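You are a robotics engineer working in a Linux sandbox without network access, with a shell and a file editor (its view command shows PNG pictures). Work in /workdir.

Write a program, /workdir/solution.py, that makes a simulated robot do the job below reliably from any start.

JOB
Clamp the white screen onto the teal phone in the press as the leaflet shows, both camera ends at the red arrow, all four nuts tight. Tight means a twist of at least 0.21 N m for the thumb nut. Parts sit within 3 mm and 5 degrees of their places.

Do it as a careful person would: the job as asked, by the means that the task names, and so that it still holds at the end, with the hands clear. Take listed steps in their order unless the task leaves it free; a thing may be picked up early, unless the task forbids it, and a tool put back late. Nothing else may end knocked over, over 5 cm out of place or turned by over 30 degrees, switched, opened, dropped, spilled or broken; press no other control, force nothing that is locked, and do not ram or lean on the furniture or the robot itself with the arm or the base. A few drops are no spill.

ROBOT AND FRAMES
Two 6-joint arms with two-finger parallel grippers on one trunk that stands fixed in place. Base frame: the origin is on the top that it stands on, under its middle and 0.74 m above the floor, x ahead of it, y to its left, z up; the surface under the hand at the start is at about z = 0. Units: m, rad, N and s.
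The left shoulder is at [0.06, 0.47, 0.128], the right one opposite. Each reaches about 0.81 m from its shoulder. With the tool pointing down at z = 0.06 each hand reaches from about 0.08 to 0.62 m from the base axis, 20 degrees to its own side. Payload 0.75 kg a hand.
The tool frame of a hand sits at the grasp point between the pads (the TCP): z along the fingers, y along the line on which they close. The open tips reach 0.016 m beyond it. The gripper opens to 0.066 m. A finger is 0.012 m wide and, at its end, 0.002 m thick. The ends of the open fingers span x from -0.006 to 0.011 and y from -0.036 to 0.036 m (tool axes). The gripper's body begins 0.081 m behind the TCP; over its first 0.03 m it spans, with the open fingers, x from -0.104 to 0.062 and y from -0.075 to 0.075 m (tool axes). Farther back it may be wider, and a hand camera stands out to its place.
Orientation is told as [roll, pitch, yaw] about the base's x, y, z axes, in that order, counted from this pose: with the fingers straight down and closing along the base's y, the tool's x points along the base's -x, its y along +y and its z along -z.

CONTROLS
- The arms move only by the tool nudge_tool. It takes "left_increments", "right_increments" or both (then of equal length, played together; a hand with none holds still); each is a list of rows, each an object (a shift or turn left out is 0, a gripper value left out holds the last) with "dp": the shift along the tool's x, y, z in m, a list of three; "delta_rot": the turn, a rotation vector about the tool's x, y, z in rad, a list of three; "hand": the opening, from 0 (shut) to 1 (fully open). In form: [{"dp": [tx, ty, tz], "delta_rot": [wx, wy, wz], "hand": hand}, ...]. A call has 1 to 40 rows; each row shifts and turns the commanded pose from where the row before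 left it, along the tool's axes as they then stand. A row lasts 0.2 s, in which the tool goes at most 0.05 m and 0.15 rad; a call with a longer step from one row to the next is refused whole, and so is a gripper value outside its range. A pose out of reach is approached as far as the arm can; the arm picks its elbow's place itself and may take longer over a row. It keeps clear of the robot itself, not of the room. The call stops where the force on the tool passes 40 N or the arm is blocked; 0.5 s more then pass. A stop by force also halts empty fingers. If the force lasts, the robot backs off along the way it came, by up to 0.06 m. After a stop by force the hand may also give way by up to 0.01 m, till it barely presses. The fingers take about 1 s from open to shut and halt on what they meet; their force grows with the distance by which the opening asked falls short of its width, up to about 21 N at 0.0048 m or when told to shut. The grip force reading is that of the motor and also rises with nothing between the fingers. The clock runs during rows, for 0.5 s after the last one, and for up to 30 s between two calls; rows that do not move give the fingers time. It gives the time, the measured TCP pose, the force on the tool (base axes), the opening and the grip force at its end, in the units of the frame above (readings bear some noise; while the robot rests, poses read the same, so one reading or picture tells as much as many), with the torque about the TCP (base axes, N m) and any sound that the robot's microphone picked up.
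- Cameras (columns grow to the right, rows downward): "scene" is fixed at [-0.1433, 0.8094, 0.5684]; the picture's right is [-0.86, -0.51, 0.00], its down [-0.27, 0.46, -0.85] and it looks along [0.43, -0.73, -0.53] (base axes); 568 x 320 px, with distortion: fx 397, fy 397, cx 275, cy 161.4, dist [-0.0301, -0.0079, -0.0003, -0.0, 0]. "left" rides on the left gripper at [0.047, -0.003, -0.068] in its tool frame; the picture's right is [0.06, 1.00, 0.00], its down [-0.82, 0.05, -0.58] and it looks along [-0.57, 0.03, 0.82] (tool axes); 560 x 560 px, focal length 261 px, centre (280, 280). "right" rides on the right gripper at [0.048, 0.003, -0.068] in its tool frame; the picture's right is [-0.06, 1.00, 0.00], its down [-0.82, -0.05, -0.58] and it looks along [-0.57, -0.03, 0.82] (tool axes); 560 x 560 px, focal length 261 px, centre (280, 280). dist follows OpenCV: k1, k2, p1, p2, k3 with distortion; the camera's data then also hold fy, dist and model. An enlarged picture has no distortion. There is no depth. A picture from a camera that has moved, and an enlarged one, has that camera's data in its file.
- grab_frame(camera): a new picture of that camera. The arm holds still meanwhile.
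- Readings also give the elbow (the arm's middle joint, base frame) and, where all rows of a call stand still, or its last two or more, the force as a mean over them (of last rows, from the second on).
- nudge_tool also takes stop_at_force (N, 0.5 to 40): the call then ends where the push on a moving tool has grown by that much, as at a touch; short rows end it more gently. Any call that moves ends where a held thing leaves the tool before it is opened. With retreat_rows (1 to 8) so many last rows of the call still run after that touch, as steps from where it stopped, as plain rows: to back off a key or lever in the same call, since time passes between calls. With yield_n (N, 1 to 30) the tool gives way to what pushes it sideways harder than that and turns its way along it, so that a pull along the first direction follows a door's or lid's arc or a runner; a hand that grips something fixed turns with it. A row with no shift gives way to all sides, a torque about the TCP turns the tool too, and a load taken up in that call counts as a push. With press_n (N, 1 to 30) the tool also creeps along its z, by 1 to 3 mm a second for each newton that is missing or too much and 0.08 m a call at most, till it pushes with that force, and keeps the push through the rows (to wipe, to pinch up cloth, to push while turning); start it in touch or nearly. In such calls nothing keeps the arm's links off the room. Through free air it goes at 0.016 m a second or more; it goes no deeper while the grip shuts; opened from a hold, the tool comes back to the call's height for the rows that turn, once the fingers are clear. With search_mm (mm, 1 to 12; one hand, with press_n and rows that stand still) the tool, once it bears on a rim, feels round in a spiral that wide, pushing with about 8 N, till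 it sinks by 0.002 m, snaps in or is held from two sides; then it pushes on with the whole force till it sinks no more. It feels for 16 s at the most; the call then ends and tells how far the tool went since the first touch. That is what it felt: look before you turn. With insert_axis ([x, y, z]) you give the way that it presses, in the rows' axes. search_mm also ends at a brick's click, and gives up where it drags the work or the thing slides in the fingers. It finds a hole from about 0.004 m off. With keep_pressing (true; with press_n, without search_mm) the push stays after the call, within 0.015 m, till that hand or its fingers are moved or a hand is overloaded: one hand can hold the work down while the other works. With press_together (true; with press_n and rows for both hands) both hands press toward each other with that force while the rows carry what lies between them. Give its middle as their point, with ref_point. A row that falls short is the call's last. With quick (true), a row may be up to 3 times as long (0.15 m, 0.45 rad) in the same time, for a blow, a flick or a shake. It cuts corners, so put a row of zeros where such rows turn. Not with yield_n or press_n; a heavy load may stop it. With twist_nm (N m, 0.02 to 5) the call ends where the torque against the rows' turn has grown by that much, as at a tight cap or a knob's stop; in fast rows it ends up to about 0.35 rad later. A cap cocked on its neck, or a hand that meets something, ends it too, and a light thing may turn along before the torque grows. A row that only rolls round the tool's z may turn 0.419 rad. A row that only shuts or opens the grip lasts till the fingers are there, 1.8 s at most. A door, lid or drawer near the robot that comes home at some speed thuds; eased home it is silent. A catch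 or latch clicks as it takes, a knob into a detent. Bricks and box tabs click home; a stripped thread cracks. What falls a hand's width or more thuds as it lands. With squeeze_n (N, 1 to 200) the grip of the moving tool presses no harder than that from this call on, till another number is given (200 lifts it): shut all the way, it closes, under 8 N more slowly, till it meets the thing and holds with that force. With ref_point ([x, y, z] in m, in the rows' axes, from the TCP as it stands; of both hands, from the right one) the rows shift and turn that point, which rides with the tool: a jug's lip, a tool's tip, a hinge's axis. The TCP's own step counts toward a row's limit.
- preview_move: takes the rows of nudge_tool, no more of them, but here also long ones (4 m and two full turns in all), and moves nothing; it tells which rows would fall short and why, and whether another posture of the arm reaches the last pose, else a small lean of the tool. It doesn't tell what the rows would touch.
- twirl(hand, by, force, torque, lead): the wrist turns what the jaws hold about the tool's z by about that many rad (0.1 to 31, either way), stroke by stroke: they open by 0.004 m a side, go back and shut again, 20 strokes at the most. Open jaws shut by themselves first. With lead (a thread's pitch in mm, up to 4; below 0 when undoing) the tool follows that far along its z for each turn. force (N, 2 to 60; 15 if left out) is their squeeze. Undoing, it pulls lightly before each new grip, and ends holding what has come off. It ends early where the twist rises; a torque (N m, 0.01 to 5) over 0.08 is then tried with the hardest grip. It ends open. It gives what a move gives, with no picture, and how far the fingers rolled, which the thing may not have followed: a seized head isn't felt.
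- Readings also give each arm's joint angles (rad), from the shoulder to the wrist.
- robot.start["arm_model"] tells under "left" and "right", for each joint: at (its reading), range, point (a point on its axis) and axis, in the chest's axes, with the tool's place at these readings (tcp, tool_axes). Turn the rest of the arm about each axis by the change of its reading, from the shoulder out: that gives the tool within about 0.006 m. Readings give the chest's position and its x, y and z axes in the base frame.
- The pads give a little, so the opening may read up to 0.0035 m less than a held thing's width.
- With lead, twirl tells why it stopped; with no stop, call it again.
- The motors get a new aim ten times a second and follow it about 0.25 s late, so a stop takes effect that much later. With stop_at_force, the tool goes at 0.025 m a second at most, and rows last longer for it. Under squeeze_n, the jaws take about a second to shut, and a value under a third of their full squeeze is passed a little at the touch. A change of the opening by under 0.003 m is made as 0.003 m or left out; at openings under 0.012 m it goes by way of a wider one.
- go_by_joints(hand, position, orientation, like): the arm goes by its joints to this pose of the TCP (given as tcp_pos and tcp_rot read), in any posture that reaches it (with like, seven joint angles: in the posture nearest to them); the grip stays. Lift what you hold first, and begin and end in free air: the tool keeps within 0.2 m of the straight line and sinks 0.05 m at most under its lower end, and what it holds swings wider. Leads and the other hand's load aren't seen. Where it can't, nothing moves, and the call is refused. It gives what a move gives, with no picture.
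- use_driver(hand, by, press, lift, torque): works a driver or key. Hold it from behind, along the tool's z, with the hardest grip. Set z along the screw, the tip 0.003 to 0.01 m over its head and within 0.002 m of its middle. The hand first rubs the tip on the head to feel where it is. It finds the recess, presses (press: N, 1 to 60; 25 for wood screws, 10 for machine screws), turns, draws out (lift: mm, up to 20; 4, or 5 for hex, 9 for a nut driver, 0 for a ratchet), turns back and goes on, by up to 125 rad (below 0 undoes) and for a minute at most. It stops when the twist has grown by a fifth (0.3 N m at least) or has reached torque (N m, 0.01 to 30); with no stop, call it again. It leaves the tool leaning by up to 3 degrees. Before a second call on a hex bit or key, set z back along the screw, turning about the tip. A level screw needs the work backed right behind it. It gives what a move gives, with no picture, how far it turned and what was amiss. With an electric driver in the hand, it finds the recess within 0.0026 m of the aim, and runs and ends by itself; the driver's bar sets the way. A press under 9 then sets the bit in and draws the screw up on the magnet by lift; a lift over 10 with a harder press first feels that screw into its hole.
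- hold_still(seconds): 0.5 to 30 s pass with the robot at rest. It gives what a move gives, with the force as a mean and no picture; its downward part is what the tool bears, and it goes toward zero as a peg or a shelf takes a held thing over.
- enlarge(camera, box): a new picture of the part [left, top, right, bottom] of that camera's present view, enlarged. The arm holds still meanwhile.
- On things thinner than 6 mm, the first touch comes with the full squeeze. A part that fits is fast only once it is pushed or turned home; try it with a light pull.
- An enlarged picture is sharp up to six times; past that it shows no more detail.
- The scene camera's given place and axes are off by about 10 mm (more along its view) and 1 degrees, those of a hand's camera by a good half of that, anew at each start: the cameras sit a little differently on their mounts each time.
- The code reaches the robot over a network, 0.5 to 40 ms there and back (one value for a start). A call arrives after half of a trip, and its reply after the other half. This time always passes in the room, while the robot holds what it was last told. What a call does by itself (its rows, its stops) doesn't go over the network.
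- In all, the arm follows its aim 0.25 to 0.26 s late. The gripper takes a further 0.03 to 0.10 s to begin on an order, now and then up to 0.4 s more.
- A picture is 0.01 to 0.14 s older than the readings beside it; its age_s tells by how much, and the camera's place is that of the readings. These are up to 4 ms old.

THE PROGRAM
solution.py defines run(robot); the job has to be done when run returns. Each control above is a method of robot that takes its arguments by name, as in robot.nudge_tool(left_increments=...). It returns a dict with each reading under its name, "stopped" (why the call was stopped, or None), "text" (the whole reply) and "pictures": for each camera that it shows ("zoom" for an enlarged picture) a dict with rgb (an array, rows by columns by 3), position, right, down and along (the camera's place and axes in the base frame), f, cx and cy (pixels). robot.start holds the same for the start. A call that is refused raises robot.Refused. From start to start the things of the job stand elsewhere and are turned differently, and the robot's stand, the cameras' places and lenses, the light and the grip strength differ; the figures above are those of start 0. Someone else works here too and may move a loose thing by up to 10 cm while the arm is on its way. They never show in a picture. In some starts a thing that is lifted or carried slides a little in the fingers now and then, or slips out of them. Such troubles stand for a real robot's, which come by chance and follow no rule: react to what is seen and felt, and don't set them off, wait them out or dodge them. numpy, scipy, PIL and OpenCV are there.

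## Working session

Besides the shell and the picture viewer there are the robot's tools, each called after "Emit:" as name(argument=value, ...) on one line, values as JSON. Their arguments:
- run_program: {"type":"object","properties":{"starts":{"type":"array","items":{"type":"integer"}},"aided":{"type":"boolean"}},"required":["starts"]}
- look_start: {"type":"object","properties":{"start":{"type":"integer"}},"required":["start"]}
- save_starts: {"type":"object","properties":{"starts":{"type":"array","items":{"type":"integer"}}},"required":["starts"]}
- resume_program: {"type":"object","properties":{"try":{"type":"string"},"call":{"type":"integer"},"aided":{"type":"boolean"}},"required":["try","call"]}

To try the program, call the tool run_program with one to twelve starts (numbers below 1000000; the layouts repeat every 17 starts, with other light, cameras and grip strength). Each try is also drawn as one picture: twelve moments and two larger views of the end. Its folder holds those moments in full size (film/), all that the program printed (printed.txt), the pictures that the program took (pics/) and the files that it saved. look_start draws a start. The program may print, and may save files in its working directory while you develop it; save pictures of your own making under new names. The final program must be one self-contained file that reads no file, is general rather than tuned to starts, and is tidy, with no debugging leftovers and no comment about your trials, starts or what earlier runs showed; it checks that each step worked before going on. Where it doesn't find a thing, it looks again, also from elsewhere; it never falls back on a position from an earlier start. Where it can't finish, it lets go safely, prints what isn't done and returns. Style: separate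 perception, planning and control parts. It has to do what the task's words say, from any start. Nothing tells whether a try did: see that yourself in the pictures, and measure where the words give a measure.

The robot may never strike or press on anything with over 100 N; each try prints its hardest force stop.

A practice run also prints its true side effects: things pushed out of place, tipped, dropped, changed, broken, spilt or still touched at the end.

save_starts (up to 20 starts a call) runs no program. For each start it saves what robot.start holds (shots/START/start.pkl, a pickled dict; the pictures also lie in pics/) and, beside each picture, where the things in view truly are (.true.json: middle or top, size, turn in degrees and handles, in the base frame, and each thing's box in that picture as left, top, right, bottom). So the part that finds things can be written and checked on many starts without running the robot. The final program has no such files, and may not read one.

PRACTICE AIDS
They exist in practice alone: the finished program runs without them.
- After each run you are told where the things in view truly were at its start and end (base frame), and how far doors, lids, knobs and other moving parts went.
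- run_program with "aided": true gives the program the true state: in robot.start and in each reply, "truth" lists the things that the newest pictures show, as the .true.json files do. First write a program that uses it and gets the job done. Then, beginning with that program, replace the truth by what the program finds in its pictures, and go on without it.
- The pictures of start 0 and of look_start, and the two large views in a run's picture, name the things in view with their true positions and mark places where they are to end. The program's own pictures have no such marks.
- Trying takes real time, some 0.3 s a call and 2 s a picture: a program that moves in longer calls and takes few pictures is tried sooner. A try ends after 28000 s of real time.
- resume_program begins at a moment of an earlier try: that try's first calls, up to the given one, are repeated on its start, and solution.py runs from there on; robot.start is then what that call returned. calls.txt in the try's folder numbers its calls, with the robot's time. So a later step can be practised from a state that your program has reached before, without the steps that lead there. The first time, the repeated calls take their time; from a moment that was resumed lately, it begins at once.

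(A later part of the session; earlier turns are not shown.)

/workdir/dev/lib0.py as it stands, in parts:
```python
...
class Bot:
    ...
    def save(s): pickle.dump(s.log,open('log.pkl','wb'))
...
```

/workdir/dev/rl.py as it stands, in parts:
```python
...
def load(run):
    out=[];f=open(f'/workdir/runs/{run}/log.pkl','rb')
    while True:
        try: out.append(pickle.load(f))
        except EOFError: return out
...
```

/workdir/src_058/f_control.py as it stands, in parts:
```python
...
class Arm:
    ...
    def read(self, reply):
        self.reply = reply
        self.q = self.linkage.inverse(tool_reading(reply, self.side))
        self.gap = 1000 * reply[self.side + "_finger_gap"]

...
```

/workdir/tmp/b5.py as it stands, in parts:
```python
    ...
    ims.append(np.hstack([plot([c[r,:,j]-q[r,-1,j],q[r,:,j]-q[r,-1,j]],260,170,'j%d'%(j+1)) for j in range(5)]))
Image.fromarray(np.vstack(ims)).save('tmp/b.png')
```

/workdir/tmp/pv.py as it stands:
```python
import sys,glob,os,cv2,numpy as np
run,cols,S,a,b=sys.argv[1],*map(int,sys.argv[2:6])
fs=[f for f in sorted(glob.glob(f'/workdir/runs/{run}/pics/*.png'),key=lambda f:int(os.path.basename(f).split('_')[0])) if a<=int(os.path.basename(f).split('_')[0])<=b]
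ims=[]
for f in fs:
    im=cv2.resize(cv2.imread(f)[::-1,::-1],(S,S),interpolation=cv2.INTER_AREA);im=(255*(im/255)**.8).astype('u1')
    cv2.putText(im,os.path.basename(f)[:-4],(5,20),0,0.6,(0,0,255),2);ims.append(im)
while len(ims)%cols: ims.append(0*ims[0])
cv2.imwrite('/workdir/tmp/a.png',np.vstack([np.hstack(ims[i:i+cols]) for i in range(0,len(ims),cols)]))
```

View /workdir/runs/060_start214/film.png

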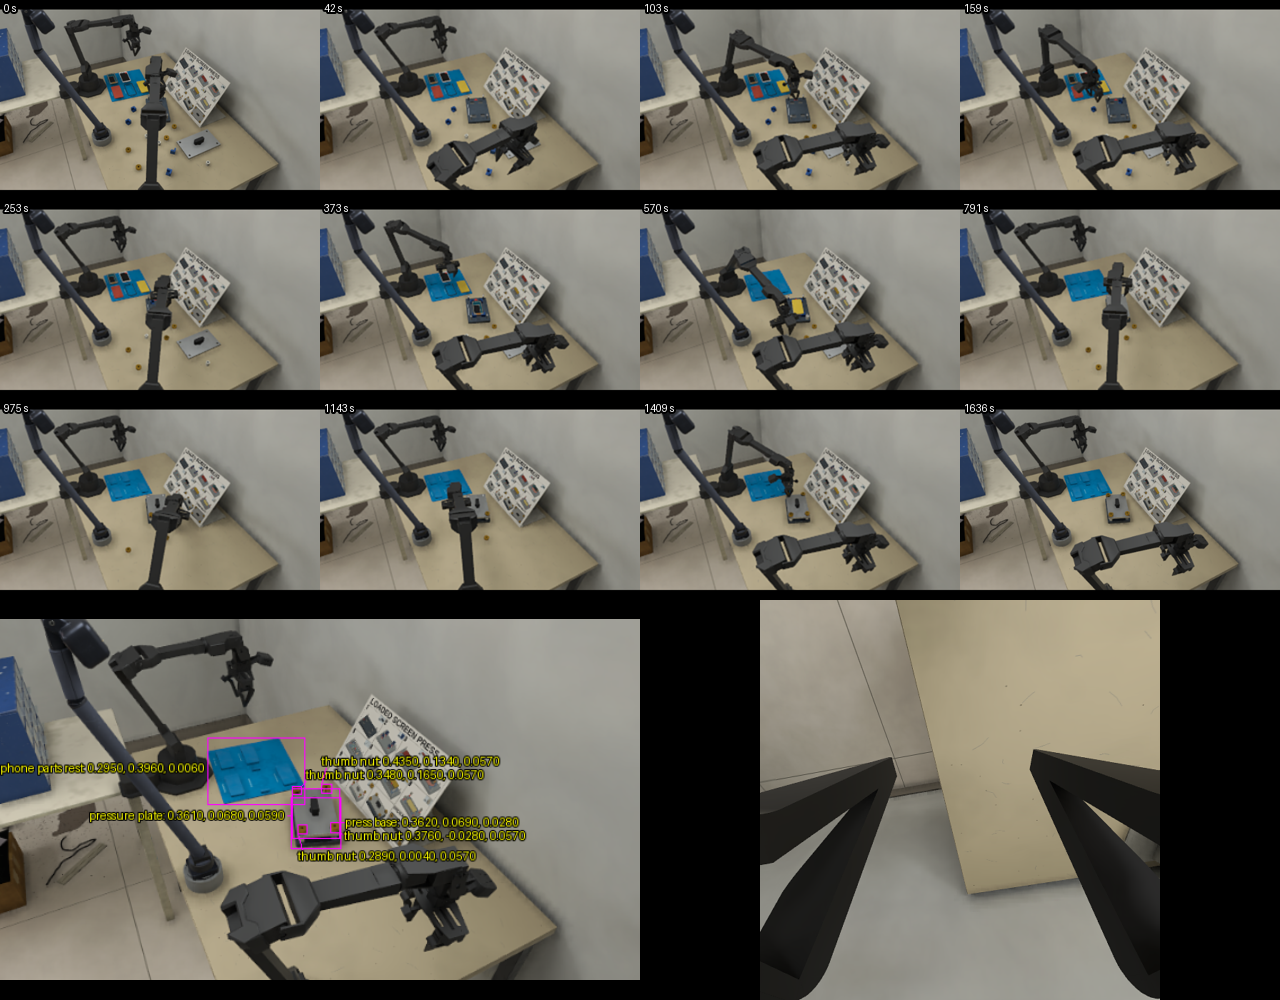

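```bash
cd /workdir; cat runs/060_start214/pics/000_left.json; echo; ls runs/060_start214/pics | sed -n 7,30p | tr '\n' ' '; sed -n 172,188p solution.py; sed -n 279,460p solution.py; sed -n 526,628p solution.py
```

```text
{"position": [0.2861, 0.3403, 0.3446], "right": [-0.061, 0.9981, 0.0059], "down": [0.8219, 0.0469, 0.5677], "along": [0.5663, 0.0394, -0.8232], "f": 260.6, "cx": 280.0, "cy": 280.0, "age_s": 0.033}
005_left.json 005_left.png 008_left.json 008_left.png 012_left.json 012_left.png 015_left.json 015_left.png 019_left.json 019_left.png 024_right.json 024_right.png 027_right.json 027_right.png 031_right.json 031_right.png 034_right.json 034_right.png 038_right.json 038_right.png 042_right.json 042_right.png 045_right.json 045_right.png # The things of the job: what they look like and where they belong
# ======================================================================================

OTHER, TABLE, LIGHT, SLATE, BLACK, BLUE, CYAN, TEAL, RED, YELLOW, HIDDEN = range(11)

BASE_TOP, STUD_TOP, STUD_RADIUS = 17.5, 56.0, 3.95
STUD = np.array([86.1, 46.05])
POCKET, POCKET_DEPTH = np.array([58.35, 25.35]), 5.6
BLOCK_HEIGHT, SLEEVE_HEIGHT, PLATE_THICKNESS = 24.0, 21.0, 10.0
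NUT_HEIGHT, HUB_HEIGHT = 15.0, 4.93
HEAD_MIDDLE = (0, 0, (NUT_HEIGHT + HUB_HEIGHT) / 2)
PLATE_SEAT, NUT_SEAT, PITCH, REST_HEIGHT = 39.0, 49.0, 1.25, 11.0
ARROW = np.array([(-83, -6), (-83, -2), (-83, 2), (-83, 6), (-87, -3.5), (-87, 0), (-87, 3.5),
                  (-91, 0)])
SHOULDERS = {"left": (60, 470, 128), "right": (60, -470, 128)}


def grid(xs, ys):
    return np.array(list(itertools.product(xs, ys)), float)


def stud_shape():
    shape = Shape()
    shape.ring(3.0, STUD_TOP, 20)
    shape.rod(STUD_RADIUS, (0, 0, STUD_TOP - 8), (0, 0, STUD_TOP - 1.5), 8)
    shape.prism(circle(STUD_RADIUS, 12), BASE_TOP, STUD_TOP - 1)
    return shape


def base_shape():
    shape = Shape()
    shape.border(-102, 102, -64, 64, BASE_TOP, 7, (36, 22))
    half = 12.35
    inner, outer = POCKET - half, POCKET + half
    for corner in CORNERS:
        pocket = rectangle(-half, half, -half, half) + POCKET * corner
        shape.loop(pocket, BASE_TOP, 6)
        shape.loop(pocket, BASE_TOP - POCKET_DEPTH, 4, 0.2)
        shape.rod(STUD_RADIUS, (*STUD * corner, BASE_TOP + 5), (*STUD * corner, STUD_TOP - 4), 6)
        shape.ring(3.0, STUD_TOP, 8, STUD * corner)
        shape.prism(circle(STUD_RADIUS, 8, STUD * corner), BASE_TOP, STUD_TOP - 1)
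    shape.loop([(-98.7, 0), (-79.85, 13.65), (-79.85, -13.65)], BASE_TOP, 7)
    shape.prism(rounded_rectangle(102, 64, 7), 0, BASE_TOP - POCKET_DEPTH)
    for strip in ((-102, 102, outer[1], 64), (-102, 102, -64, -outer[1]),
                  (-102, 102, -inner[1], inner[1]), (-102, -outer[0], -64, 64),
                  (outer[0], 102, -64, 64), (-inner[0], inner[0], -64, 64)):
        shape.prism(rectangle(*strip), 0, BASE_TOP)
    shape.paint(SLATE, grid(np.linspace(-68, 68, 7), (-59, -43, 0, 43, 59)), BASE_TOP)
    shape.paint(SLATE, grid((-96, -78, 78, 96), (-28, 28)), BASE_TOP)
    shape.paint(SLATE, grid((80, 88, 96), (-6, 6)), BASE_TOP)
    shape.paint(RED, ARROW, BASE_TOP)
    return shape


def block_shape():
    shape = Shape()
    half, wall, lip, foot = 12.0, 3.95, 6.35, 0.7
    top, floor, bevel = BLOCK_HEIGHT, 5.55, BLOCK_HEIGHT - 2.4
    shape.loop([(half, half), (-half, half), (-half, lip), (lip, lip), (lip, -half),
                (half, -half)], top, 6)
    for z in (bevel, floor):
        shape.line((-half, wall, z), (wall, wall, z), 6)
        shape.line((wall, -half, z), (wall, wall, z), 6)
    shape.line((-half, -half, floor), (wall, -half, floor), 6)
    shape.line((-half, -half, floor), (-half, wall, floor), 6)
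    for x, y, z0, z1 in ((half, half, foot, top), (-half, half, foot, top),
                         (half, -half, foot, top), (-half, wall, floor, bevel),
                         (wall, -half, floor, bevel)):
        shape.line((x, y, z0), (x, y, z1), 6, 0.15)
    shape.line((-half, -half, foot), (-half, -half, floor), 2, 0.3)
    shape.loop(rectangle(-half, half, -half, half), foot, 7)
    shape.loop((half - foot) * rectangle(-1, 1, -1, 1), 0, 7)
    shape.prism(rectangle(-half, half, -half, half), 0, floor)
    profile = ((half, 0), (half, top), (lip, top), (wall, bevel), (wall, 0))
    shape.solid([(u, side, z) for u, z in profile for side in (-half, half)])
    shape.solid([(side, u, z) for u, z in profile for side in (-half, half)])
    shape.paint(BLUE, [(9, t) for t in (-9, -3, 3, 9)] + [(t, 9) for t in (-9, -3, 3)], top)
    shape.paint(BLUE, grid((-9, -4, 1), (-9, -4, 1)), floor)
    shape.paint(BLUE, grid((-8, 0, 8), (-8, 0, 8)), 0)
    for z in (4, 12, 20):
        shape.paint(BLUE, [(half, -8), (half, 8), (-8, half), (8, half), (-half, 8),
                           (8, -half)], z)
    return shape


def sleeve_shape():
    shape = Shape()
    for z in (0, SLEEVE_HEIGHT):
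        shape.ring(8.95, z, 30)
        shape.ring(4.5, z, 18)
        shape.paint(LIGHT, circle(6.7, 10), z)
        shape.paint(BLACK, circle(0.8, 3), z)
    shape.rod(8.95, (0, 0, 2), (0, 0, SLEEVE_HEIGHT - 2), 9)
    shape.prism(circle(8.95, 30), 0, SLEEVE_HEIGHT)
    return shape


def nut_shape():
    shape = Shape()
    for corner in circle(14, 12):
        shape.line((*corner, HUB_HEIGHT), (*corner, NUT_HEIGHT), 5, 0.15)
    for corner in circle(8, 24):
        shape.line((*corner, 0), (*corner, HUB_HEIGHT), 3, 0.25)
    shape.loop(circle(8, 24), 0, 1, 0.5)
    shape.fade_edges()
    for z in (HUB_HEIGHT, NUT_HEIGHT):
        shape.loop(circle(14, 12), z, 4, 0.2)
    for z in (0, NUT_HEIGHT):
        shape.ring(4.29, z, 18)
    shape.prism(circle(14, 12), HUB_HEIGHT, NUT_HEIGHT)
    shape.prism(circle(8, 24), 0, HUB_HEIGHT)
    shape.paint(YELLOW, np.r_[circle(11.5, 12), circle(7, 6)], NUT_HEIGHT)
    shape.paint(YELLOW, circle(11.5, 12), HUB_HEIGHT)
    shape.paint(YELLOW, circle(14, 12), 10)
    return shape


def plate_shape():
    shape = Shape()
    top = PLATE_THICKNESS
    shape.border(-100, 100, -60, 60, top - 0.7, 3, (36, 22))
    for corner in CORNERS:
        shape.ring(4.9, top, 12, STUD * corner)
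    shape.prism(rectangle(-100, 100, -60, 60), 0, top - 0.7)
    shape.solid([(*point, z) for z, inset in ((top, 1), (13, 0), (36.6, 0), (39, 1), (40, 3.3))
                 for point in rounded_rectangle(28 - inset, 10 - inset, 6 - inset)])
    for (sx, sy), z in zip(CORNERS, (13.2, 13.2, 36.6, 36.6)):
        shape.rod(6, (22 * sx, 4 * sy, 16), (22 * sx, 4 * sy, 34), 4)
        shape.rod(3.3, (24.7 * sx, -4, z), (24.7 * sx, 4, z), 8)
        shape.rod(3.3, (-21, 6.7 * sx, z), (21, 6.7 * sx, z), 6)
    shape.prism(circle(14, 8), top, top + 4)
    shape.paint(LIGHT, grid(np.linspace(-70, 70, 6), (-54, -34, 34, 54)), top)
    shape.paint(LIGHT, grid((-94, -74, -54, 54, 74, 94), (-22, 0, 22)), top)
    shape.paint(BLACK, grid(np.linspace(-18, 18, 6), (-2, 2)), 40)
    return shape


def closed_press_shape():
    """What is to be seen of the press once its plate is on."""
    shape = Shape()
    top = PLATE_SEAT + PLATE_THICKNESS
    shape.border(-100, 100, -60, 60, top - 0.7, 3, (30, 18))
    shape.border(-102, 102, -64, 64, BASE_TOP, 7, (30, 18))
    shape.prism(rectangle(-100, 100, -60, 60), PLATE_SEAT, top - 0.7)
    shape.prism(rounded_rectangle(102, 64, 7), 0, BASE_TOP)
    for corner in CORNERS:
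        shape.ring(3.0, STUD_TOP, 10, STUD * corner)
        shape.rod(STUD_RADIUS, (*STUD * corner, top + 1), (*STUD * corner, STUD_TOP - 2), 4)
    shape.paint(LIGHT, grid(np.linspace(-60, 60, 6), (-54, -34, 34, 54)), top)
    return shape


def flat_shape(thickness, colour=None, width=58.0):
    shape, half = Shape(), width / 2
    shape.border(-62, 62, -half, half, thickness, 7.3, (24, 14))
    shape.border(-62, 62, -half, half, 0, 7.3, (12, 7))
    shape.prism(rounded_rectangle(62, half, 7.3), 0, thickness)
    if colour is not None:
        shape.paint(colour, grid(np.linspace(-57, 57, 9), (-25, -9, 9, 25)), thickness)
    return shape


def phone_shape():
    top = 6.5
    shape = flat_shape(top)
    shape.border(-23.5, 44.7, -22.6, 11.5, top, 3, (14, 8))
    shape.line((-52.3, -20, top), (-52.3, 20, top), 8)
    shape.line((-28, 22.7, top), (44, 22.7, top), 12)
    shape.paint(BLACK, grid(np.linspace(-19, 40, 6), (-18, -6, 7)), top)
    shape.paint(TEAL, grid((-44, -37, -30), (-17, -6, 6, 17)), top)
    shape.paint(YELLOW, grid((53,), (-11, -6, 0, 5, 10)), top)
    return shape


def bezel_shape():
    top = 2.0
    shape = Shape()
    for z in (0, top):
        shape.border(-62, 62, -29, 29, z, 7.3, (20, 12))
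        shape.border(-59, 59, -26, 26, z, 5, (20, 12))
    shape.fade_edges()
    for strip in ((-58, 58, 26, 29), (-58, 58, -29, -26), (59, 62, -25, 25),
                  (-62, -59, -25, 25)):
        shape.prism(rectangle(*strip), 0, top)
    shape.paint(BLACK, grid(np.linspace(-52, 52, 10), (-27.5, 27.5)), top)
    shape.paint(BLACK, grid((-60.5, 60.5), np.linspace(-19, 19, 6)), top)
    return shape


def screen_shape():
    top = 3.0
    shape = flat_shape(top)
    shape.border(-48, 52, -26, 26, top, 2, (18, 12))
    shape.paint(BLACK, grid(np.linspace(-26, 46, 4), (-16, 16)), top)
    shape.paint(LIGHT, grid((57,), np.linspace(-20, 20, 7)), top)
    shape.paint(LIGHT, grid((-50.5, -59), (-20, -10, 10, 20)), top)
    shape.paint(RED, grid((-44, -38), (15, 22)), top)
    return shape


@dataclass(eq=False)
class Kind:
    """One sort of thing.

    `period` is the turn after which it looks the same (0 for a round thing), `anchor` a point
    on its top with the colour seen there, and `rest` the height of what it lies on at first.
    """
    name: str
    shape: Shape
    period: float = 0.0
    anchor: tuple = None
    rest: float = 0.0

    def __post_init__(self):
        corners = self.shape.corners
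        self.radius = norm(corners[:, :2], axis=1).max()
        self.height = corners[:, 2].max()
        self.middle = np.array([0, 0, self.height / 2])
        step = np.clip(self.radius / 8, 5, 12)
        span = np.arange(-self.radius - 12, self.radius + 12, step)
        spots = at_height(grid(span, span), 1.0)
        spots = spots[abs(self.shape.distance(spots + self.middle * (self.radius < 30)) - 10) < 4]
        self.surroundings = spots[::1 + len(spots) // 40]
        self.outline = np.r_[corners, self.shape.edges[::2, :3], self.shape.faint[::2, :3]]

    def spin(self, shift, most=0.12):
        """The turn about its own axis that moves its rim by `shift`, if that can be seen."""
        return min(most, shift / self.radius) if self.period else 0.0

    def bottom(self, place):
        return transform(place, self.shape.corners)[:, 2].min()

    def top(self, place):
        return transform(place, self.shape.corners)[:, 2].max()

    def set_at(self, point, rotation):
        """The pose with this rotation in which the thing stands on a point of a level surface."""
        place = pose(point - rotation @ self.middle, rotation)
        return raised(place, point[2] - self.bottom(place))

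    def foot(self, place):
        """The point on which the thing stands at this pose."""
        return np.r_[transform(place, self.middle)[:2], self.bottom(place)]


TURN = 2 * np.pi
STAND = Kind("robot's stand", stand_shape())
LEAFLET = Kind("leaflet", leaflet_shape())
MAT = Kind("mat", mat_shape())
BASE = Kind("press base", base_shape(), TURN, ((0, 0, BASE_TOP), SLATE))
BLOCK = Kind("corner block", block_shape(), TURN, ((0, 0, 12), BLUE))
PAD = Kind("silicone pad", flat_shape(4.0, RED), TURN / 2, ((0, 0, 4), RED), REST_HEIGHT)
PHONE = Kind("phone", phone_shape(), TURN, ((-37, 0, 6.5), TEAL), REST_HEIGHT)
BEZEL = Kind("bezel", bezel_shape(), TURN / 2, ((0, 27.5, 2), BLACK), REST_HEIGHT)
SCREEN = Kind("screen", screen_shape(), TURN, ((-41, 18, 3), RED), REST_HEIGHT)
CUSHION = Kind("cushion", flat_shape(6.0, YELLOW), TURN / 2, ((0, 0, 6), YELLOW), REST_HEIGHT)
SLEEVE = Kind("sleeve", sleeve_shape(), 0.0, ((6.7, 0, SLEEVE_HEIGHT), LIGHT))
PLATE = Kind("pressure plate", plate_shape(), TURN / 2, ((0, 0, 40), BLACK))
NUT = Kind("thumb nut", nut_shape(), TURN / 12, ((9, 0, NUT_HEIGHT), YELLOW))
CLOSED_PRESS, STUD_END = closed_press_shape(), stud_shape()
FLATS = (PAD, PHONE, BEZEL, SCREEN, CUSHION)
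SMALL = (BLOCK, NUT, SLEEVE)


def held_shape(kind, gap):
    """A thing's shape between fingers that read this gap; they squash the soft ones."""
    soft = kind in (PAD, CUSHION)
    return flat_shape(kind.height, kind.anchor[1], gap + 0.8) if soft else kind.shape


def attitudes(kind):
    """The rotations in which a thing that has fallen may come to lie."""
    on_side, upside_down = rot_y(TURN / 4), rot_y(TURN / 2)
    corner_up = rot_y(2.186) @ rot_z(3 * TURN / 8)
    tippings = {BLOCK: [*(on_side @ rot_z(k * TURN / 4) for k in range(4)), upside_down, corner_up],
                NUT: [way @ rot_z(TURN / 24) for way in (rot_y(0.72), on_side, upside_down)],
                SLEEVE: [on_side]}
    return [np.eye(3), *tippings.get(kind, ())]


def at_rest(kind, rotation):
    """The nearest rotation in which a thing rests on a level surface."""
    up = rotation[2]
    if kind is BLOCK:
        up = max((attitude[2] for attitude in attitudes(kind)), key=up.dot)
    else:
        up = up * ((0, 0, 1) if abs(up[2]) > 0.5 else (1, 1, 0))
    return Rotation.align_vectors([(0, 0, 1)], [rotation @ up])[0].as_matrix() @ rotation


def seats_of(kind):
    """Where the things of a kind belong, in the press's frame, whose arrow points along -x."""
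    if kind is BLOCK:
        return [level_pose(*POCKET * corner, BASE_TOP - POCKET_DEPTH, k * TURN / 4)
                for k, corner in enumerate(CORNERS)]
    if kind in FLATS:
        return [level_pose(0, 0, BASE_TOP + sum(flat.height for flat in FLATS[:FLATS.index(kind)]))]
    if kind is PLATE:
        return [level_pose(0, 0, PLATE_SEAT)]
    height = BASE_TOP if kind is SLEEVE else NUT_SEAT
    return [level_pose(*STUD * corner, height) for corner in CORNERS]
```

```bash
cd /workdir; cat > tmp/inside.py <<'E'
import glob,os,json,cv2,numpy as np,sys
P={'059_start206':(364,-20,-89),'059_start207':(302,-53,134),'059_start208':(394,-37,-79),'059_start209':(256,-12,-164),
'059_start210':(364,-30,-91),'059_start211':(296,-19,0),'060_start212':(338,80,-97),'060_start213':(236,-51,-83),
'060_start214':(362,69,-110),'060_start215':(360,-32,89),'060_start216':(351,40,-89),'060_start271':(358,-8,7)}
S=1.25
xs,ys=np.meshgrid(np.arange(-125,125,1/S),np.arange(85,-85,-1/S))
def rect(f,p):
    c=json.load(open(f[:-4]+'.json'));a=np.radians(p[2])
    W=np.stack([p[0]+xs*np.cos(a)-ys*np.sin(a),p[1]+xs*np.sin(a)+ys*np.cos(a),0*xs+28],-1)-1000*np.array(c['position'])
    z=W@c['along'];u=c['cx']+c['f']*(W@c['right'])/z;v=c['cy']+c['f']*(W@c['down'])/z
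    core=(abs(xs)<95)&(abs(ys)<40)
    ok=(z>10)&(u>0)&(u<560)&(v>0)&(v<400)
    if ok[core].mean()<.9 or z[core].mean()>260: return None
    return cv2.remap(cv2.imread(f),u.astype('f4'),v.astype('f4'),cv2.INTER_LINEAR)
rows=[]
for run,p in P.items():
    fs=[f for f in sorted(glob.glob(f'runs/{run}/pics/*.png'),key=lambda f:int(os.path.basename(f).split('_')[0])) if 'scene' not in f and 'zoom' not in f]
    L=[]
    for f in fs:
        r=rect(f,p)
        if r is None: continue
        h=cv2.cvtColor(r,cv2.COLOR_BGR2HSV).astype(int);m=(abs(xs)<45)&(abs(ys)<22)
        H,Sa,V=h[m].T
        red=(((H<8)|(H>172))&(Sa>110)).mean();yel=((H>18)&(H<34)&(Sa>130)).mean();teal=((H>60)&(H<97)&(Sa>70)&(V>35)).mean()
        L.append((int(os.path.basename(f).split('_')[0]),red,teal,yel,r))
    y=[i for i,l in enumerate(L) if l[3]>.6]
    rd=[i for i,l in enumerate(L) if l[1]>.6]
    print(run,len(L),'red',[L[i][0] for i in rd],'teal',[l[0] for l in L if l[2]>.1],'yellow',[L[i][0] for i in y][:4])
    np.save(f'tmp/in_{run}.npy',np.array([(l[0],l[1],l[2],l[3],l[4]) for l in L],dtype=object),allow_pickle=True)
E
python tmp/inside.py
```

```text
059_start206 33 red [] teal [] yellow [405, 408, 419, 440]
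059_start207 37 red [] teal [] yellow [523]
059_start208 38 red [] teal [] yellow [521, 524, 534]
059_start209 42 red [] teal [] yellow []
059_start210 35 red [] teal [] yellow [447, 451, 461, 528]
059_start211 34 red [] teal [] yellow [593, 598]
060_start212 41 red [] teal [] yellow [404, 407, 419, 440]
060_start213 36 red [] teal [] yellow [435, 438, 449, 550]
060_start214 49 red [263] teal [] yellow []
060_start215 36 red [] teal [] yellow [410, 413, 426, 478]
060_start216 39 red [] teal [] yellow [474, 477, 490, 521]
060_start271 42 red [294, 308] teal [344, 363, 380] yellow [432, 449]
```

```bash
cd /workdir; sed -i 's/(v<400)/(v<560)/; s/ok\[core\].mean()<.9 or z\[core\].mean()>260/ok[core].mean()<.8 or z[core].mean()>330/; s/l\[1\]>.6/l[1]>.5/' tmp/inside.py; python tmp/inside.py; grep -n "def settle" -A48 solution.py | sed -n 1,140p
```

```text
059_start206 70 red [239, 242, 250, 255] teal [530] yellow [372, 375, 381, 386]
059_start207 58 red [] teal [] yellow [523, 527, 536]
059_start208 64 red [280, 288, 319] teal [342, 390] yellow [462, 505, 521, 524]
059_start209 92 red [247, 249, 252, 254, 260, 265] teal [325] yellow [380, 382, 385, 387]
059_start210 59 red [266, 272, 276] teal [301, 314, 319, 322] yellow [433, 447, 451, 461]
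059_start211 49 red [305] teal [] yellow [493, 578, 581, 593]
060_start212 74 red [232, 235, 245, 251] teal [269, 272, 278, 283, 286, 301, 304, 310, 316, 424] yellow [366, 369, 379, 385]
060_start213 76 red [257, 260, 266, 270, 278] teal [295, 297, 300, 302, 306, 311, 327, 329, 332, 334, 343, 348] yellow [400, 402, 405, 407]
060_start214 78 red [239, 242, 252, 256, 263] teal [] yellow [385, 388, 395, 400]
060_start215 56 red [] teal [] yellow [395, 410, 413, 426]
060_start216 78 red [301, 304, 315, 320] teal [537] yellow [441, 444, 450, 455]
060_start271 70 red [294, 297, 303, 308] teal [333, 339, 344, 363, 366, 375, 380] yellow [432, 435, 443, 449]
1433:def settled(kind, place):
1434-    """A pose made to rest on a level surface, unless it clearly leans."""
1435-    rotation = at_rest(kind, place[:3, :3])
1436-    if norm(rotation[2] - place[2, :3]) > (0.05 if kind not in SMALL else 0.1):
1437-        return place
1438-    return pose(transform(place, kind.middle) - rotation @ kind.middle, rotation)
1439-
1440-
1441-def lookalikes(kind, place):
1442-    """A pose, and those turns of it that differ only in detail."""
1443-    count = {BLOCK: 4, PHONE: 2, SCREEN: 2}.get(kind, 1)
1444-    return [place @ level_pose(0, 0, 0, k * TURN / count) for k in range(count)]
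1445-
1446-
1447-def nearest_turn(kind, place, like):
1448-    """Of the poses in which a thing looks as at `place`, the one turned most like `like`."""
1449-    if kind is SLEEVE and place[:3, 2] @ like[:3, 2] < 0:
1450-        place = place @ pose((0, 0, SLEEVE_HEIGHT), rot_y(np.pi))
1451-    turn = wrap(yaw_of(inv(place) @ like))
1452-    return place @ level_pose(0, 0, 0, turn - wrap(turn, kind.period) if kind.period else turn)
1453-
1454-
1455-# ======================================================================================
1456-# Planning
1457-# ======================================================================================
1458-
1459-WIDE_OPEN, NUT_OPEN, STUD_OPEN = 66.0, 40.0, 30.0
1460-EASY_REACH, HARD_REACH = 562, 573
1461-EASY_SHIFT, MOST_SHIFT, MOST_TURN = 41, 46, 0.38
1462-TRAVEL_HEIGHT = 72.0
1463-NUT_LEANS = np.radians(np.arange(0, 5.1, 0.5))
1464-TILTS = np.radians([0, 6, -6, 12, -12, 18, -18, 24, -24, 30, -30])
1465-STEEPEST_TILTS = np.radians([43, -37])
1466-# Places on a flat part's edges that a fingertip can get at between the blocks.
1467-OPEN_EDGES = np.r_[grid((-62, 62), (0,)), grid((-35, 35), (-29, 29))]
1468-
1469-
1470-@dataclass
1471-class Grip:
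1472-    """How a kind is held.
1473-
1474-    `spots` are the places between the pads with the way the hand faces, `tips` the height of
1475-    the fingertips over the thing's bottom, `spare` how much wider than the thing the fingers
1476-    open, and `entry` how far over its seat it first meets what guides it in. `pushes` are the
1477-    places on its top where a fingertip can push it home. The `weight` is in newtons.
1478-    """
1479-    width: float
1480-    spots: list
1481-    tips: float
--
2679:    def settle(self, part):
2680-        """Pushes a fitted part home where it stands out; one that is off its seat is loose."""
2681-        kind, spots = part.kind, GRIPS[part.kind].pushes
2682-        for pushes_left in reversed(range({SLEEVE: 1, PLATE: 3, BLOCK: 4}.get(kind, 6))):
2683-            offset = None
2684-            for offset in itertools.islice(self.inspections(part), 2):
2685-                proud = (transform(offset, spots) - spots)[:, 2].max()
2686-                if over_seat(kind, offset) and proud < (7 if kind is SLEEVE else 2.2):
2687-                    self.unchecked = None
2688-                    return
2689-            if offset is None:
2690-                self.world.parts.remove(part)
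2691-                break
2692-            push = pushes_left and (self.planner.squaring(part, offset)
2693-                                    or self.planner.pressing(part, offset))
2694-            if not push:
2695-                part.place, part.seat = settled(kind, self.world.place_of(part) @ offset), None
2696-                break
2697-            self.push(*push)
2698-        self.unchecked = None
2699-        raise Trouble(f"the {kind.name} is not in its seat")
2700-
2701-    def push(self, side, tool, way):
2702-        """Brings the shut fingertips to a pose and pushes with them along a way from there."""
2703-        arm = self.use(side)
2704-        self.travel(arm.joints(raised(tool, 40)), 0)
2705-        arm.glide(tool)
2706-        with suppress(Stopped):
2707-            arm.glide(shifted(tool, way), 3.0, touching=True)
2708-        arm.glide(raised(tool, 40))
2709-        arm.set_gap(WIDE_OPEN)
2710-
2711-    # ---- The nuts ---------------------------------------------------------------------
2712-
2713-    def start_nut(self, seat):
2714-        """Sets the carried nut on its stud and turns it until the thread holds it."""
2715-        arm, nut, press = self.arm, self.world.carried(), self.calibration.press()
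2716-        turning = self.planner.turning(arm.side, raised(press @ seat, GRIPS[NUT].entry))
2717-        if turning is None:
2718-            raise Trouble("the hand has no room to turn the nut")
2719-        tool, low, high = turning
2720-        wound_back = tool @ level_pose(0, 0, 0, low)
2721-        seat = level_pose(*seat[:3, 3], yaw_of(inv(press) @ wound_back @ nut.hold))
2722-        for _ in range(3):
2723-            target = self.line_up(inv(press) @ self.planner.leaning(arm.side, press @ seat))
2724-            arm.glide(raised(target, GRIPS[NUT].entry - 5), 3.0, touching=True)
2725-            if (arm.tool() - target)[2, 3] > GRIPS[NUT].entry + 5:
2726-                raise Trouble("something is in the nut's way")
2727-            nut.seat = raised(seat, GRIPS[NUT].entry)
```

```bash
cd /workdir; cat > tmp/inside2.py <<'E'
import glob,os,json,cv2,numpy as np,sys
exec(open('tmp/inside.py').read().split('def rect')[0])
M={'206':(298,278),'207':(347,273),'208':(302,284),'209':(362,262),'210':(313,289),'211':(319,269),'212':(352,377),'213':(302,275),'214':(295,396),'215':(301,295),'216':(372,350),'271':(346,407)}
def rect(f,c,p):
    a=np.radians(p[2])
    W=np.stack([p[0]+xs*np.cos(a)-ys*np.sin(a),p[1]+xs*np.sin(a)+ys*np.cos(a),0*xs+28],-1)-1000*np.array(c['position'])
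    z=np.maximum(W@c['along'],1);u=c['cx']+c['f']*(W@c['right'])/z;v=c['cy']+c['f']*(W@c['down'])/z
    return cv2.remap(cv2.imread(f),u.astype('f4'),v.astype('f4'),cv2.INTER_LINEAR)
rows=[]
for run,p in P.items():
    fs=[f for f in sorted(glob.glob(f'runs/{run}/pics/*.png'),key=lambda f:int(os.path.basename(f).split('_')[0])) if 'scene' not in f and 'zoom' not in f]
    seq=[]
    for f in fs:
        n=int(os.path.basename(f).split('_')[0])
        if n<150 or n>640: continue
        c=json.load(open(f[:-4]+'.json'));o=1000*np.array(c['position']);d=np.array(c['along'])
        t=o+d*(20-o[2])/d[2]
        w='P' if np.hypot(*(t[:2]-p[:2]))<105 else 'M' if np.hypot(*(t[:2]-M[run[-3:]]))<175 else '.'
        seq.append((w,n,f,c))
    picks=[];seen=False
    for i,s in enumerate(seq[:-1]):
        if s[0]=='M': seen=True
        if s[0]=='P' and seq[i+1][0]!='P' and seen: picks.append(s);seen=False
    print(run,''.join(s[0] for s in seq),[s[1] for s in picks])
    ims=[]
    for s in picks[:6]:
        im=rect(s[2],s[3],p);im=(255*(im/255)**.75).astype('u1');cv2.putText(im,f'{run[-3:]}:{s[1]}',(3,14),0,.5,(0,0,255),1);ims.append(im)
    while len(ims)<6: ims.append(np.zeros(xs.shape+(3,),'u1'))
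    rows.append(np.hstack(ims))
cv2.imwrite('tmp/a.png',np.vstack(rows[:6]));cv2.imwrite('tmp/b.png',np.vstack(rows[6:]))
E
python tmp/inside2.py
```

```text
059_start206 P.M.M.MMMMPPPPMPPPPMPPPPMPPPPMPPPP.PPPPPPP.PPP.PPP.......P [255, 289, 322, 354, 386]
059_start207 P.PPP.PPPMMMPPPPPP..M.PPPPPPMMMPPPPPP..PPPPP.MMMPPPPP..PPP.........PPPP.P...P... [257, 298, 330, 391]
059_start208 P.PPP..PPP.PPP.PPP.M..PPPP.PPP.MPPP..PPP..PPPPPPP......PPPP... [358, 429]
059_start209 PPP.PPP.PPPMMPPPPPPMMPPPPPPMMPPPPPPMMPPPPPPMMPPPPPP.PPP.PPP.....PPPP...P... [265, 298, 330, 363, 396]
059_start210 P.MPM.M...M.PPPPPMPPPPMPPPPMPPPP.PPPP.PPP.PPP.PPP.PPPP...P...P [181, 283, 319, 358, 392]
059_start211 P.PPP.........MPPPPMPPPPMPPPPMPPPPMPPPP.PPP............P...P.. [318, 351, 388, 425, 457]
060_start212 PPP.PPPMPPPPMPPPPMPPPPMPPPPMPPPP.PPP.PPP.PPP..PPPM...M... [251, 283, 316, 348, 385]
060_start213 .PPPP...P.MMPPPPPMMPPPPPPMPPPPPPMPPPPPPMMPPPPPP.PPP.....PPP...MP...PP.. [278, 311, 348, 384, 416, 550]
060_start214 .PPP.PPPMPPPPPMPPPPMMPPPPMPPPPMPPPP.PPP.PPP.PPPP.PPP..PPP..... [263, 297, 333, 366, 400]
060_start215 P.PPP.M.M.PPPP.MPPP..PPP.MPPP..PPP.PPPP.PPPPPPP....P...P..P [251, 287, 353]
060_start216 P.PPP.PPP..PPPMPPPPPMPPPPMPPPPMPPPPMPPPP.PPP..PPPP.PPP.PPPM...MP. [320, 352, 387, 423, 455, 628]
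060_start271 P.PPP.PPPP...MMPPPPMPPPPMPPPPMPPPPMPPPP.PPPPPPP.........P..P...P.P. [308, 344, 380, 414, 449]
```

View /workdir/tmp/a.png

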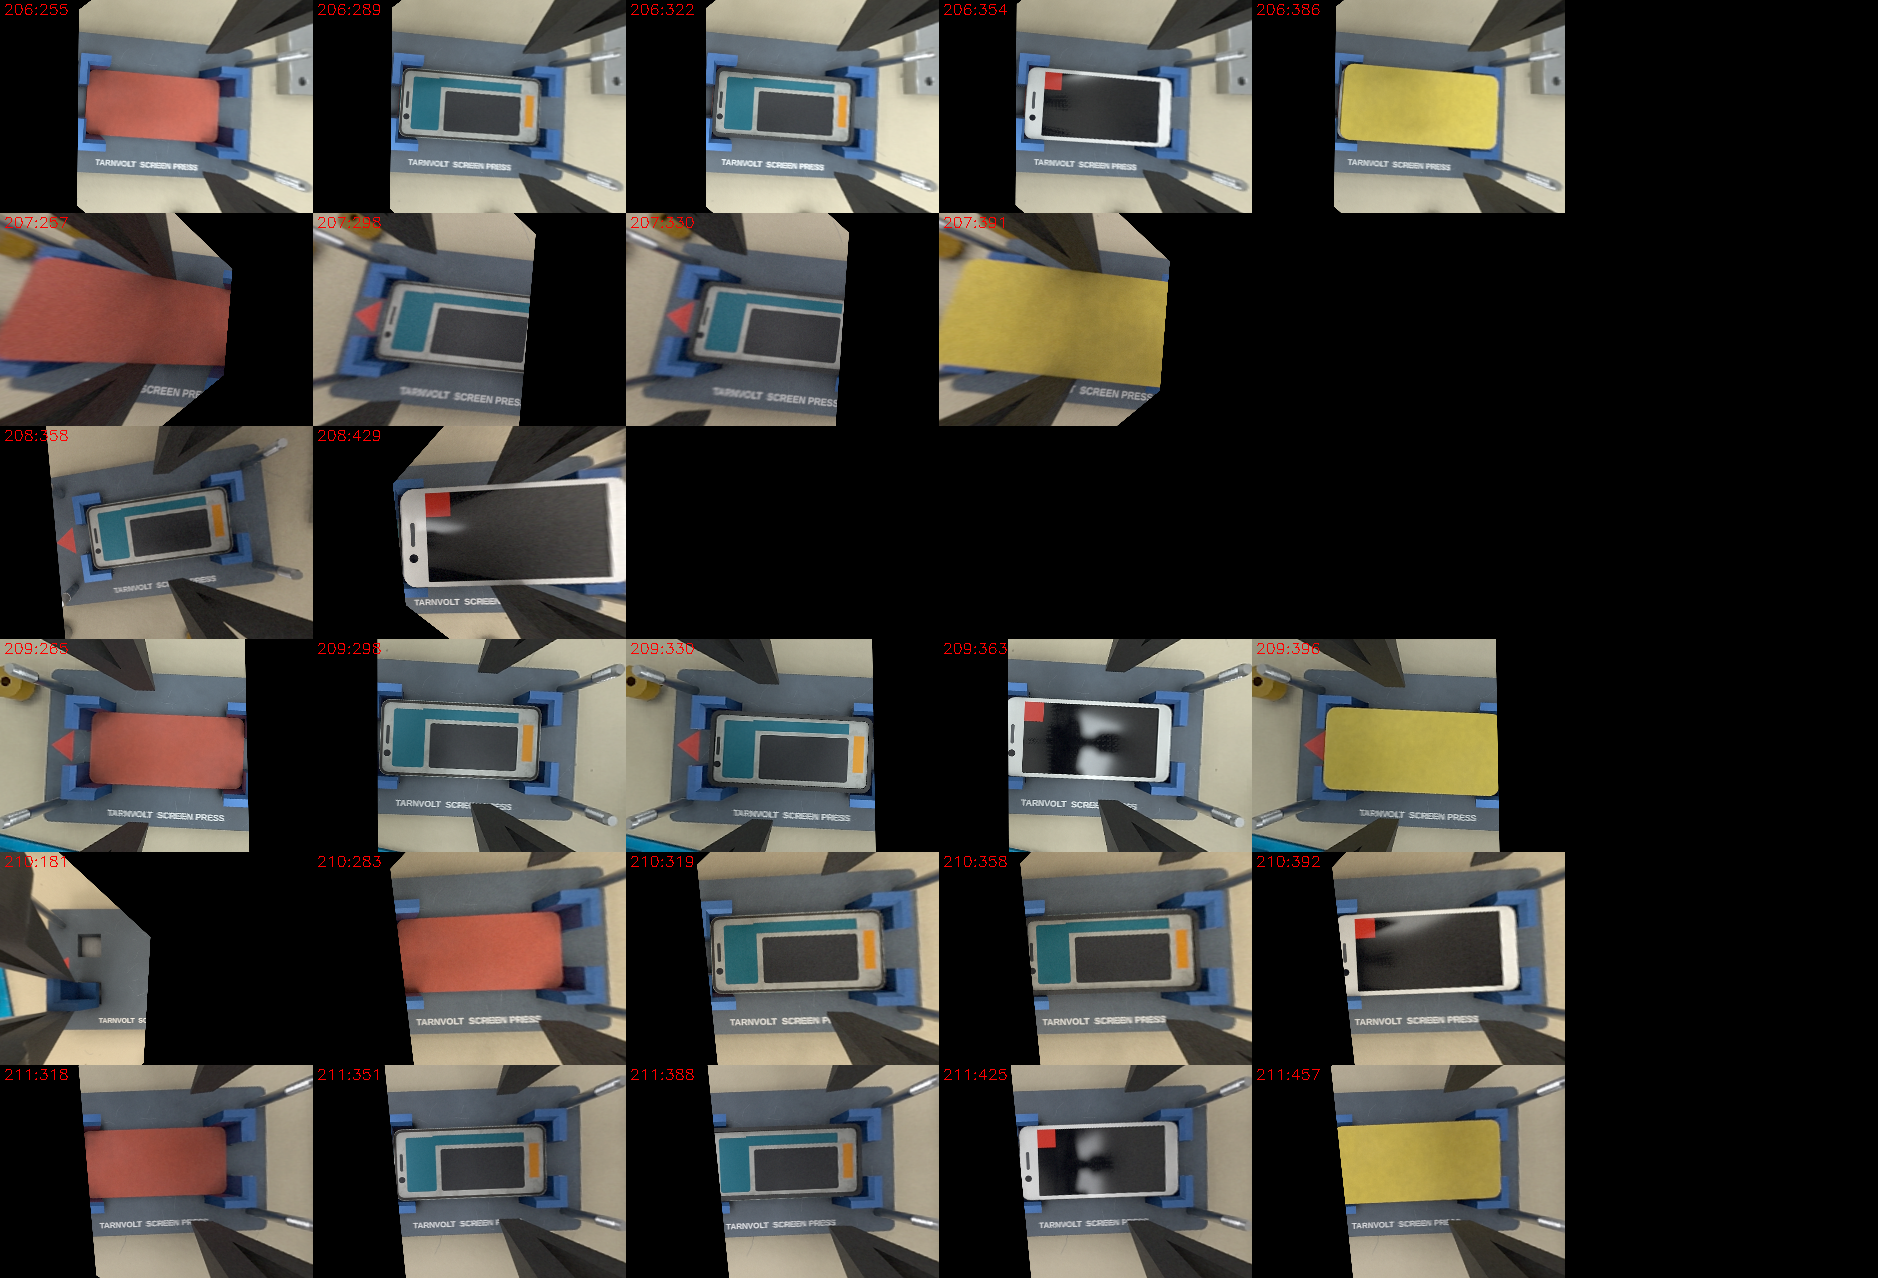

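View /workdir/tmp/b.png

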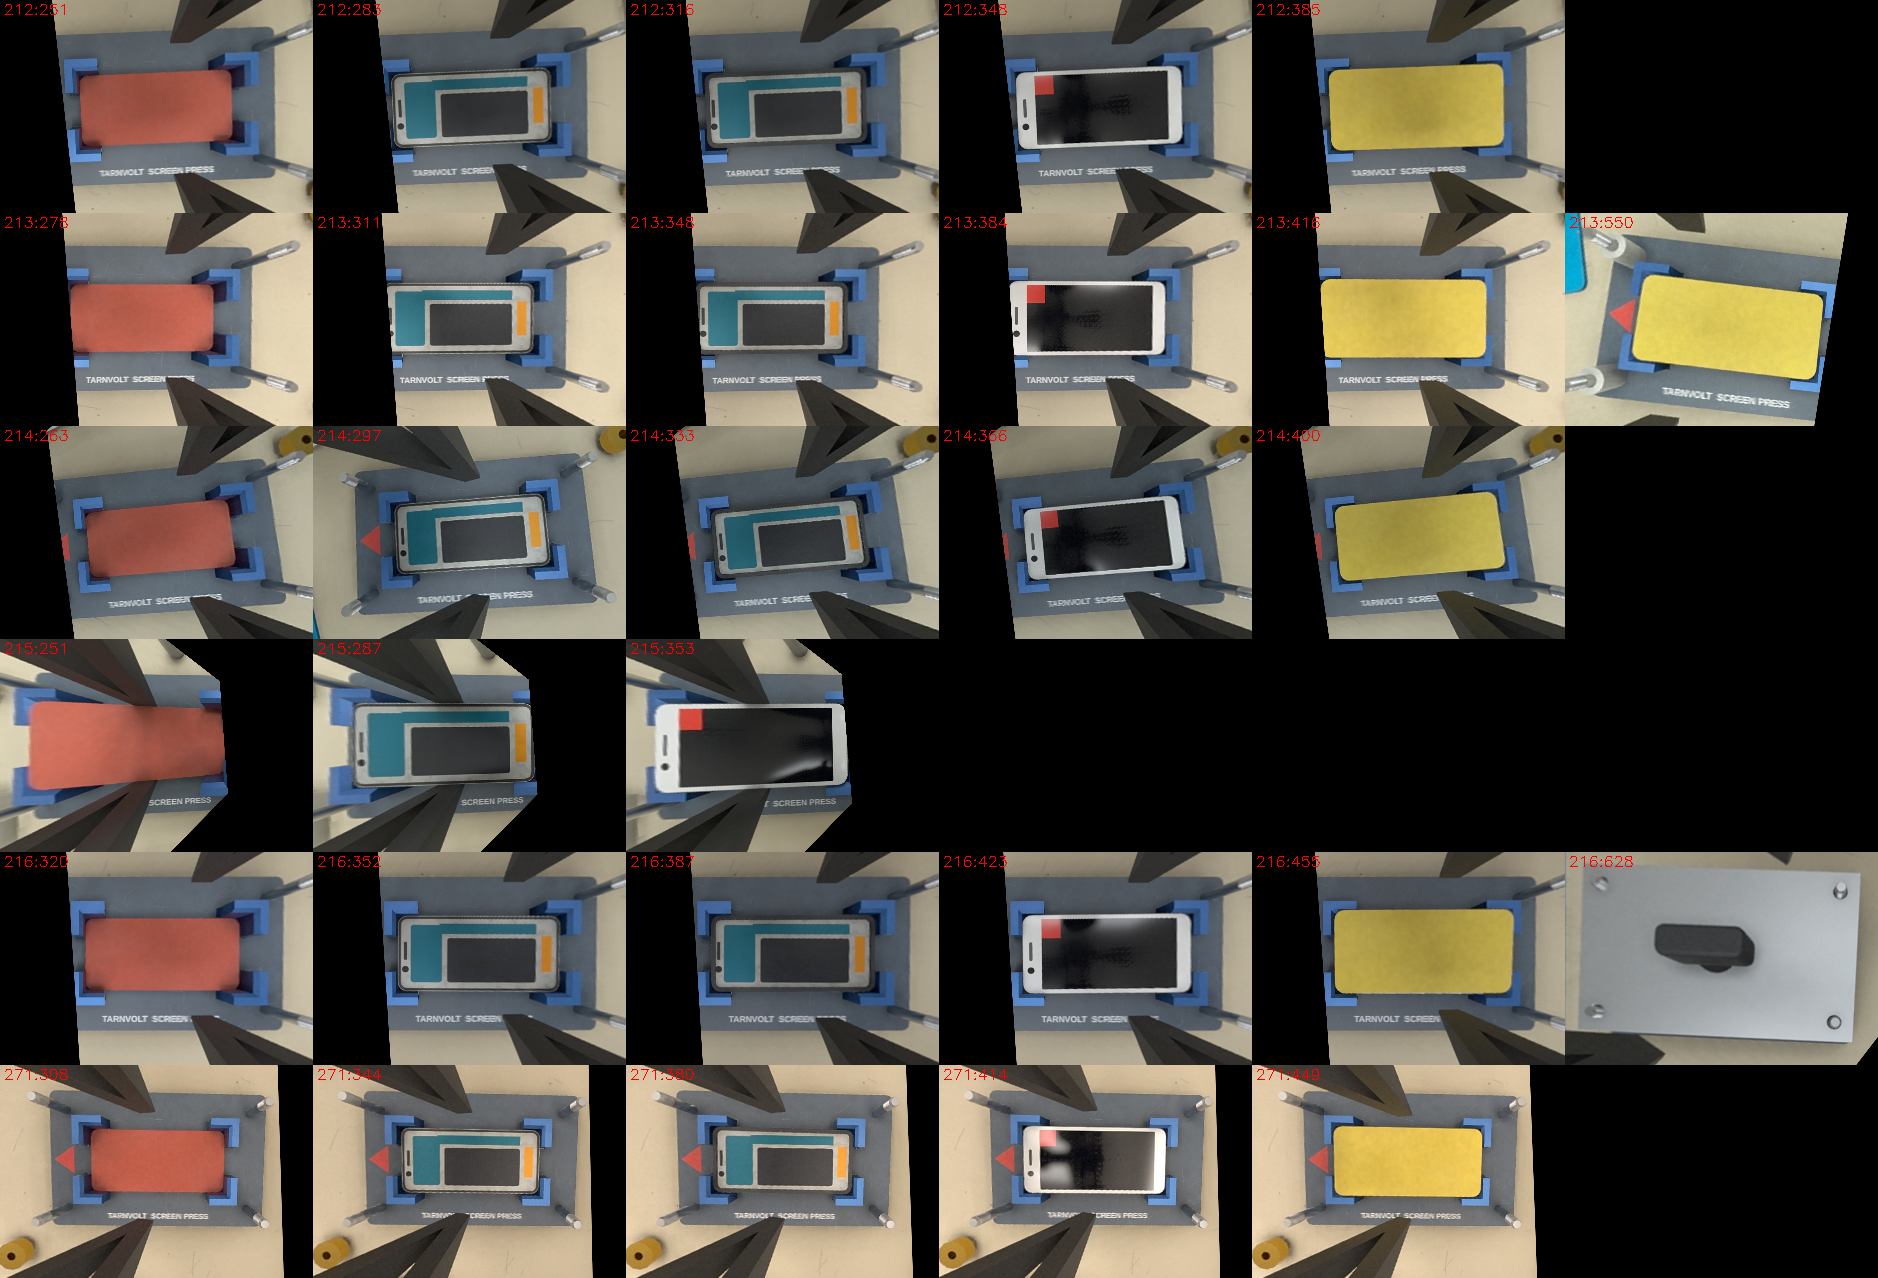

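```bash
cd /workdir; cat > tmp/inside3.py <<'E'
exec(open('tmp/inside2.py').read().split('rows=[]\nfor run')[0].replace("rows=[]",""))
rows=[]
for run,a,b in (('059_start207',335,402),('059_start208',420,470),('060_start215',288,400)):
    p=P[run];ims=[]
    for f in sorted(glob.glob(f'runs/{run}/pics/*.png'),key=lambda f:int(os.path.basename(f).split('_')[0])):
        n=int(os.path.basename(f).split('_')[0])
        if not a<=n<=b or 'scene' in f or 'zoom' in f: continue
        c=json.load(open(f[:-4]+'.json'));o=1000*np.array(c['position']);d=np.array(c['along']);t=o+d*(20-o[2])/d[2]
        if np.hypot(*(t[:2]-p[:2]))>150: continue
        im=rect(f,c,p);im=(255*(im/255)**.75).astype('u1');cv2.putText(im,f'{run[-3:]}:{n}',(3,14),0,.5,(0,0,255),1);ims.append(im)
    print(run,len(ims))
    while len(ims)%6: ims.append(np.zeros(xs.shape+(3,),'u1'))
    rows+=[np.hstack(ims[i:i+6]) for i in range(0,len(ims),6)]
cv2.imwrite('tmp/b.png',np.vstack(rows))
E
python tmp/inside3.py; python tmp/pv.py 060_start214 5 300 264 300; sed -n 276,300p runs/060_start214/calls.txt; grep -n "suppress(Stopped)\|except Stopped" solution.py
```

```text
059_start207 12
059_start208 6
060_start215 15
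276 383.6 s nudge_tool
277 385.8 s nudge_tool
278 386.5 s nudge_tool
279 386.5 s enlarge
280 390.1 s nudge_tool
281 390.8 s nudge_tool
282 390.8 s enlarge
283 391.7 s nudge_tool
284 391.7 s grab_frame
285 393.2 s nudge_tool
286 394.0 s nudge_tool
287 394.0 s grab_frame
288 394.9 s nudge_tool
289 394.9 s enlarge
290 396.1 s nudge_tool
291 397.0 s nudge_tool
292 397.8 s nudge_tool
293 397.8 s grab_frame
294 398.9 s nudge_tool
295 400.0 s nudge_tool
296 401.8 s nudge_tool
297 402.5 s nudge_tool
298 402.5 s grab_frame
299 407.1 s nudge_tool
300 407.8 s nudge_tool
2219:        except Stopped as stop:
2436:        with suppress(Stopped):
2553:        with suppress(Stopped):
2706:        with suppress(Stopped):
2805:                with suppress(Stopped):
```

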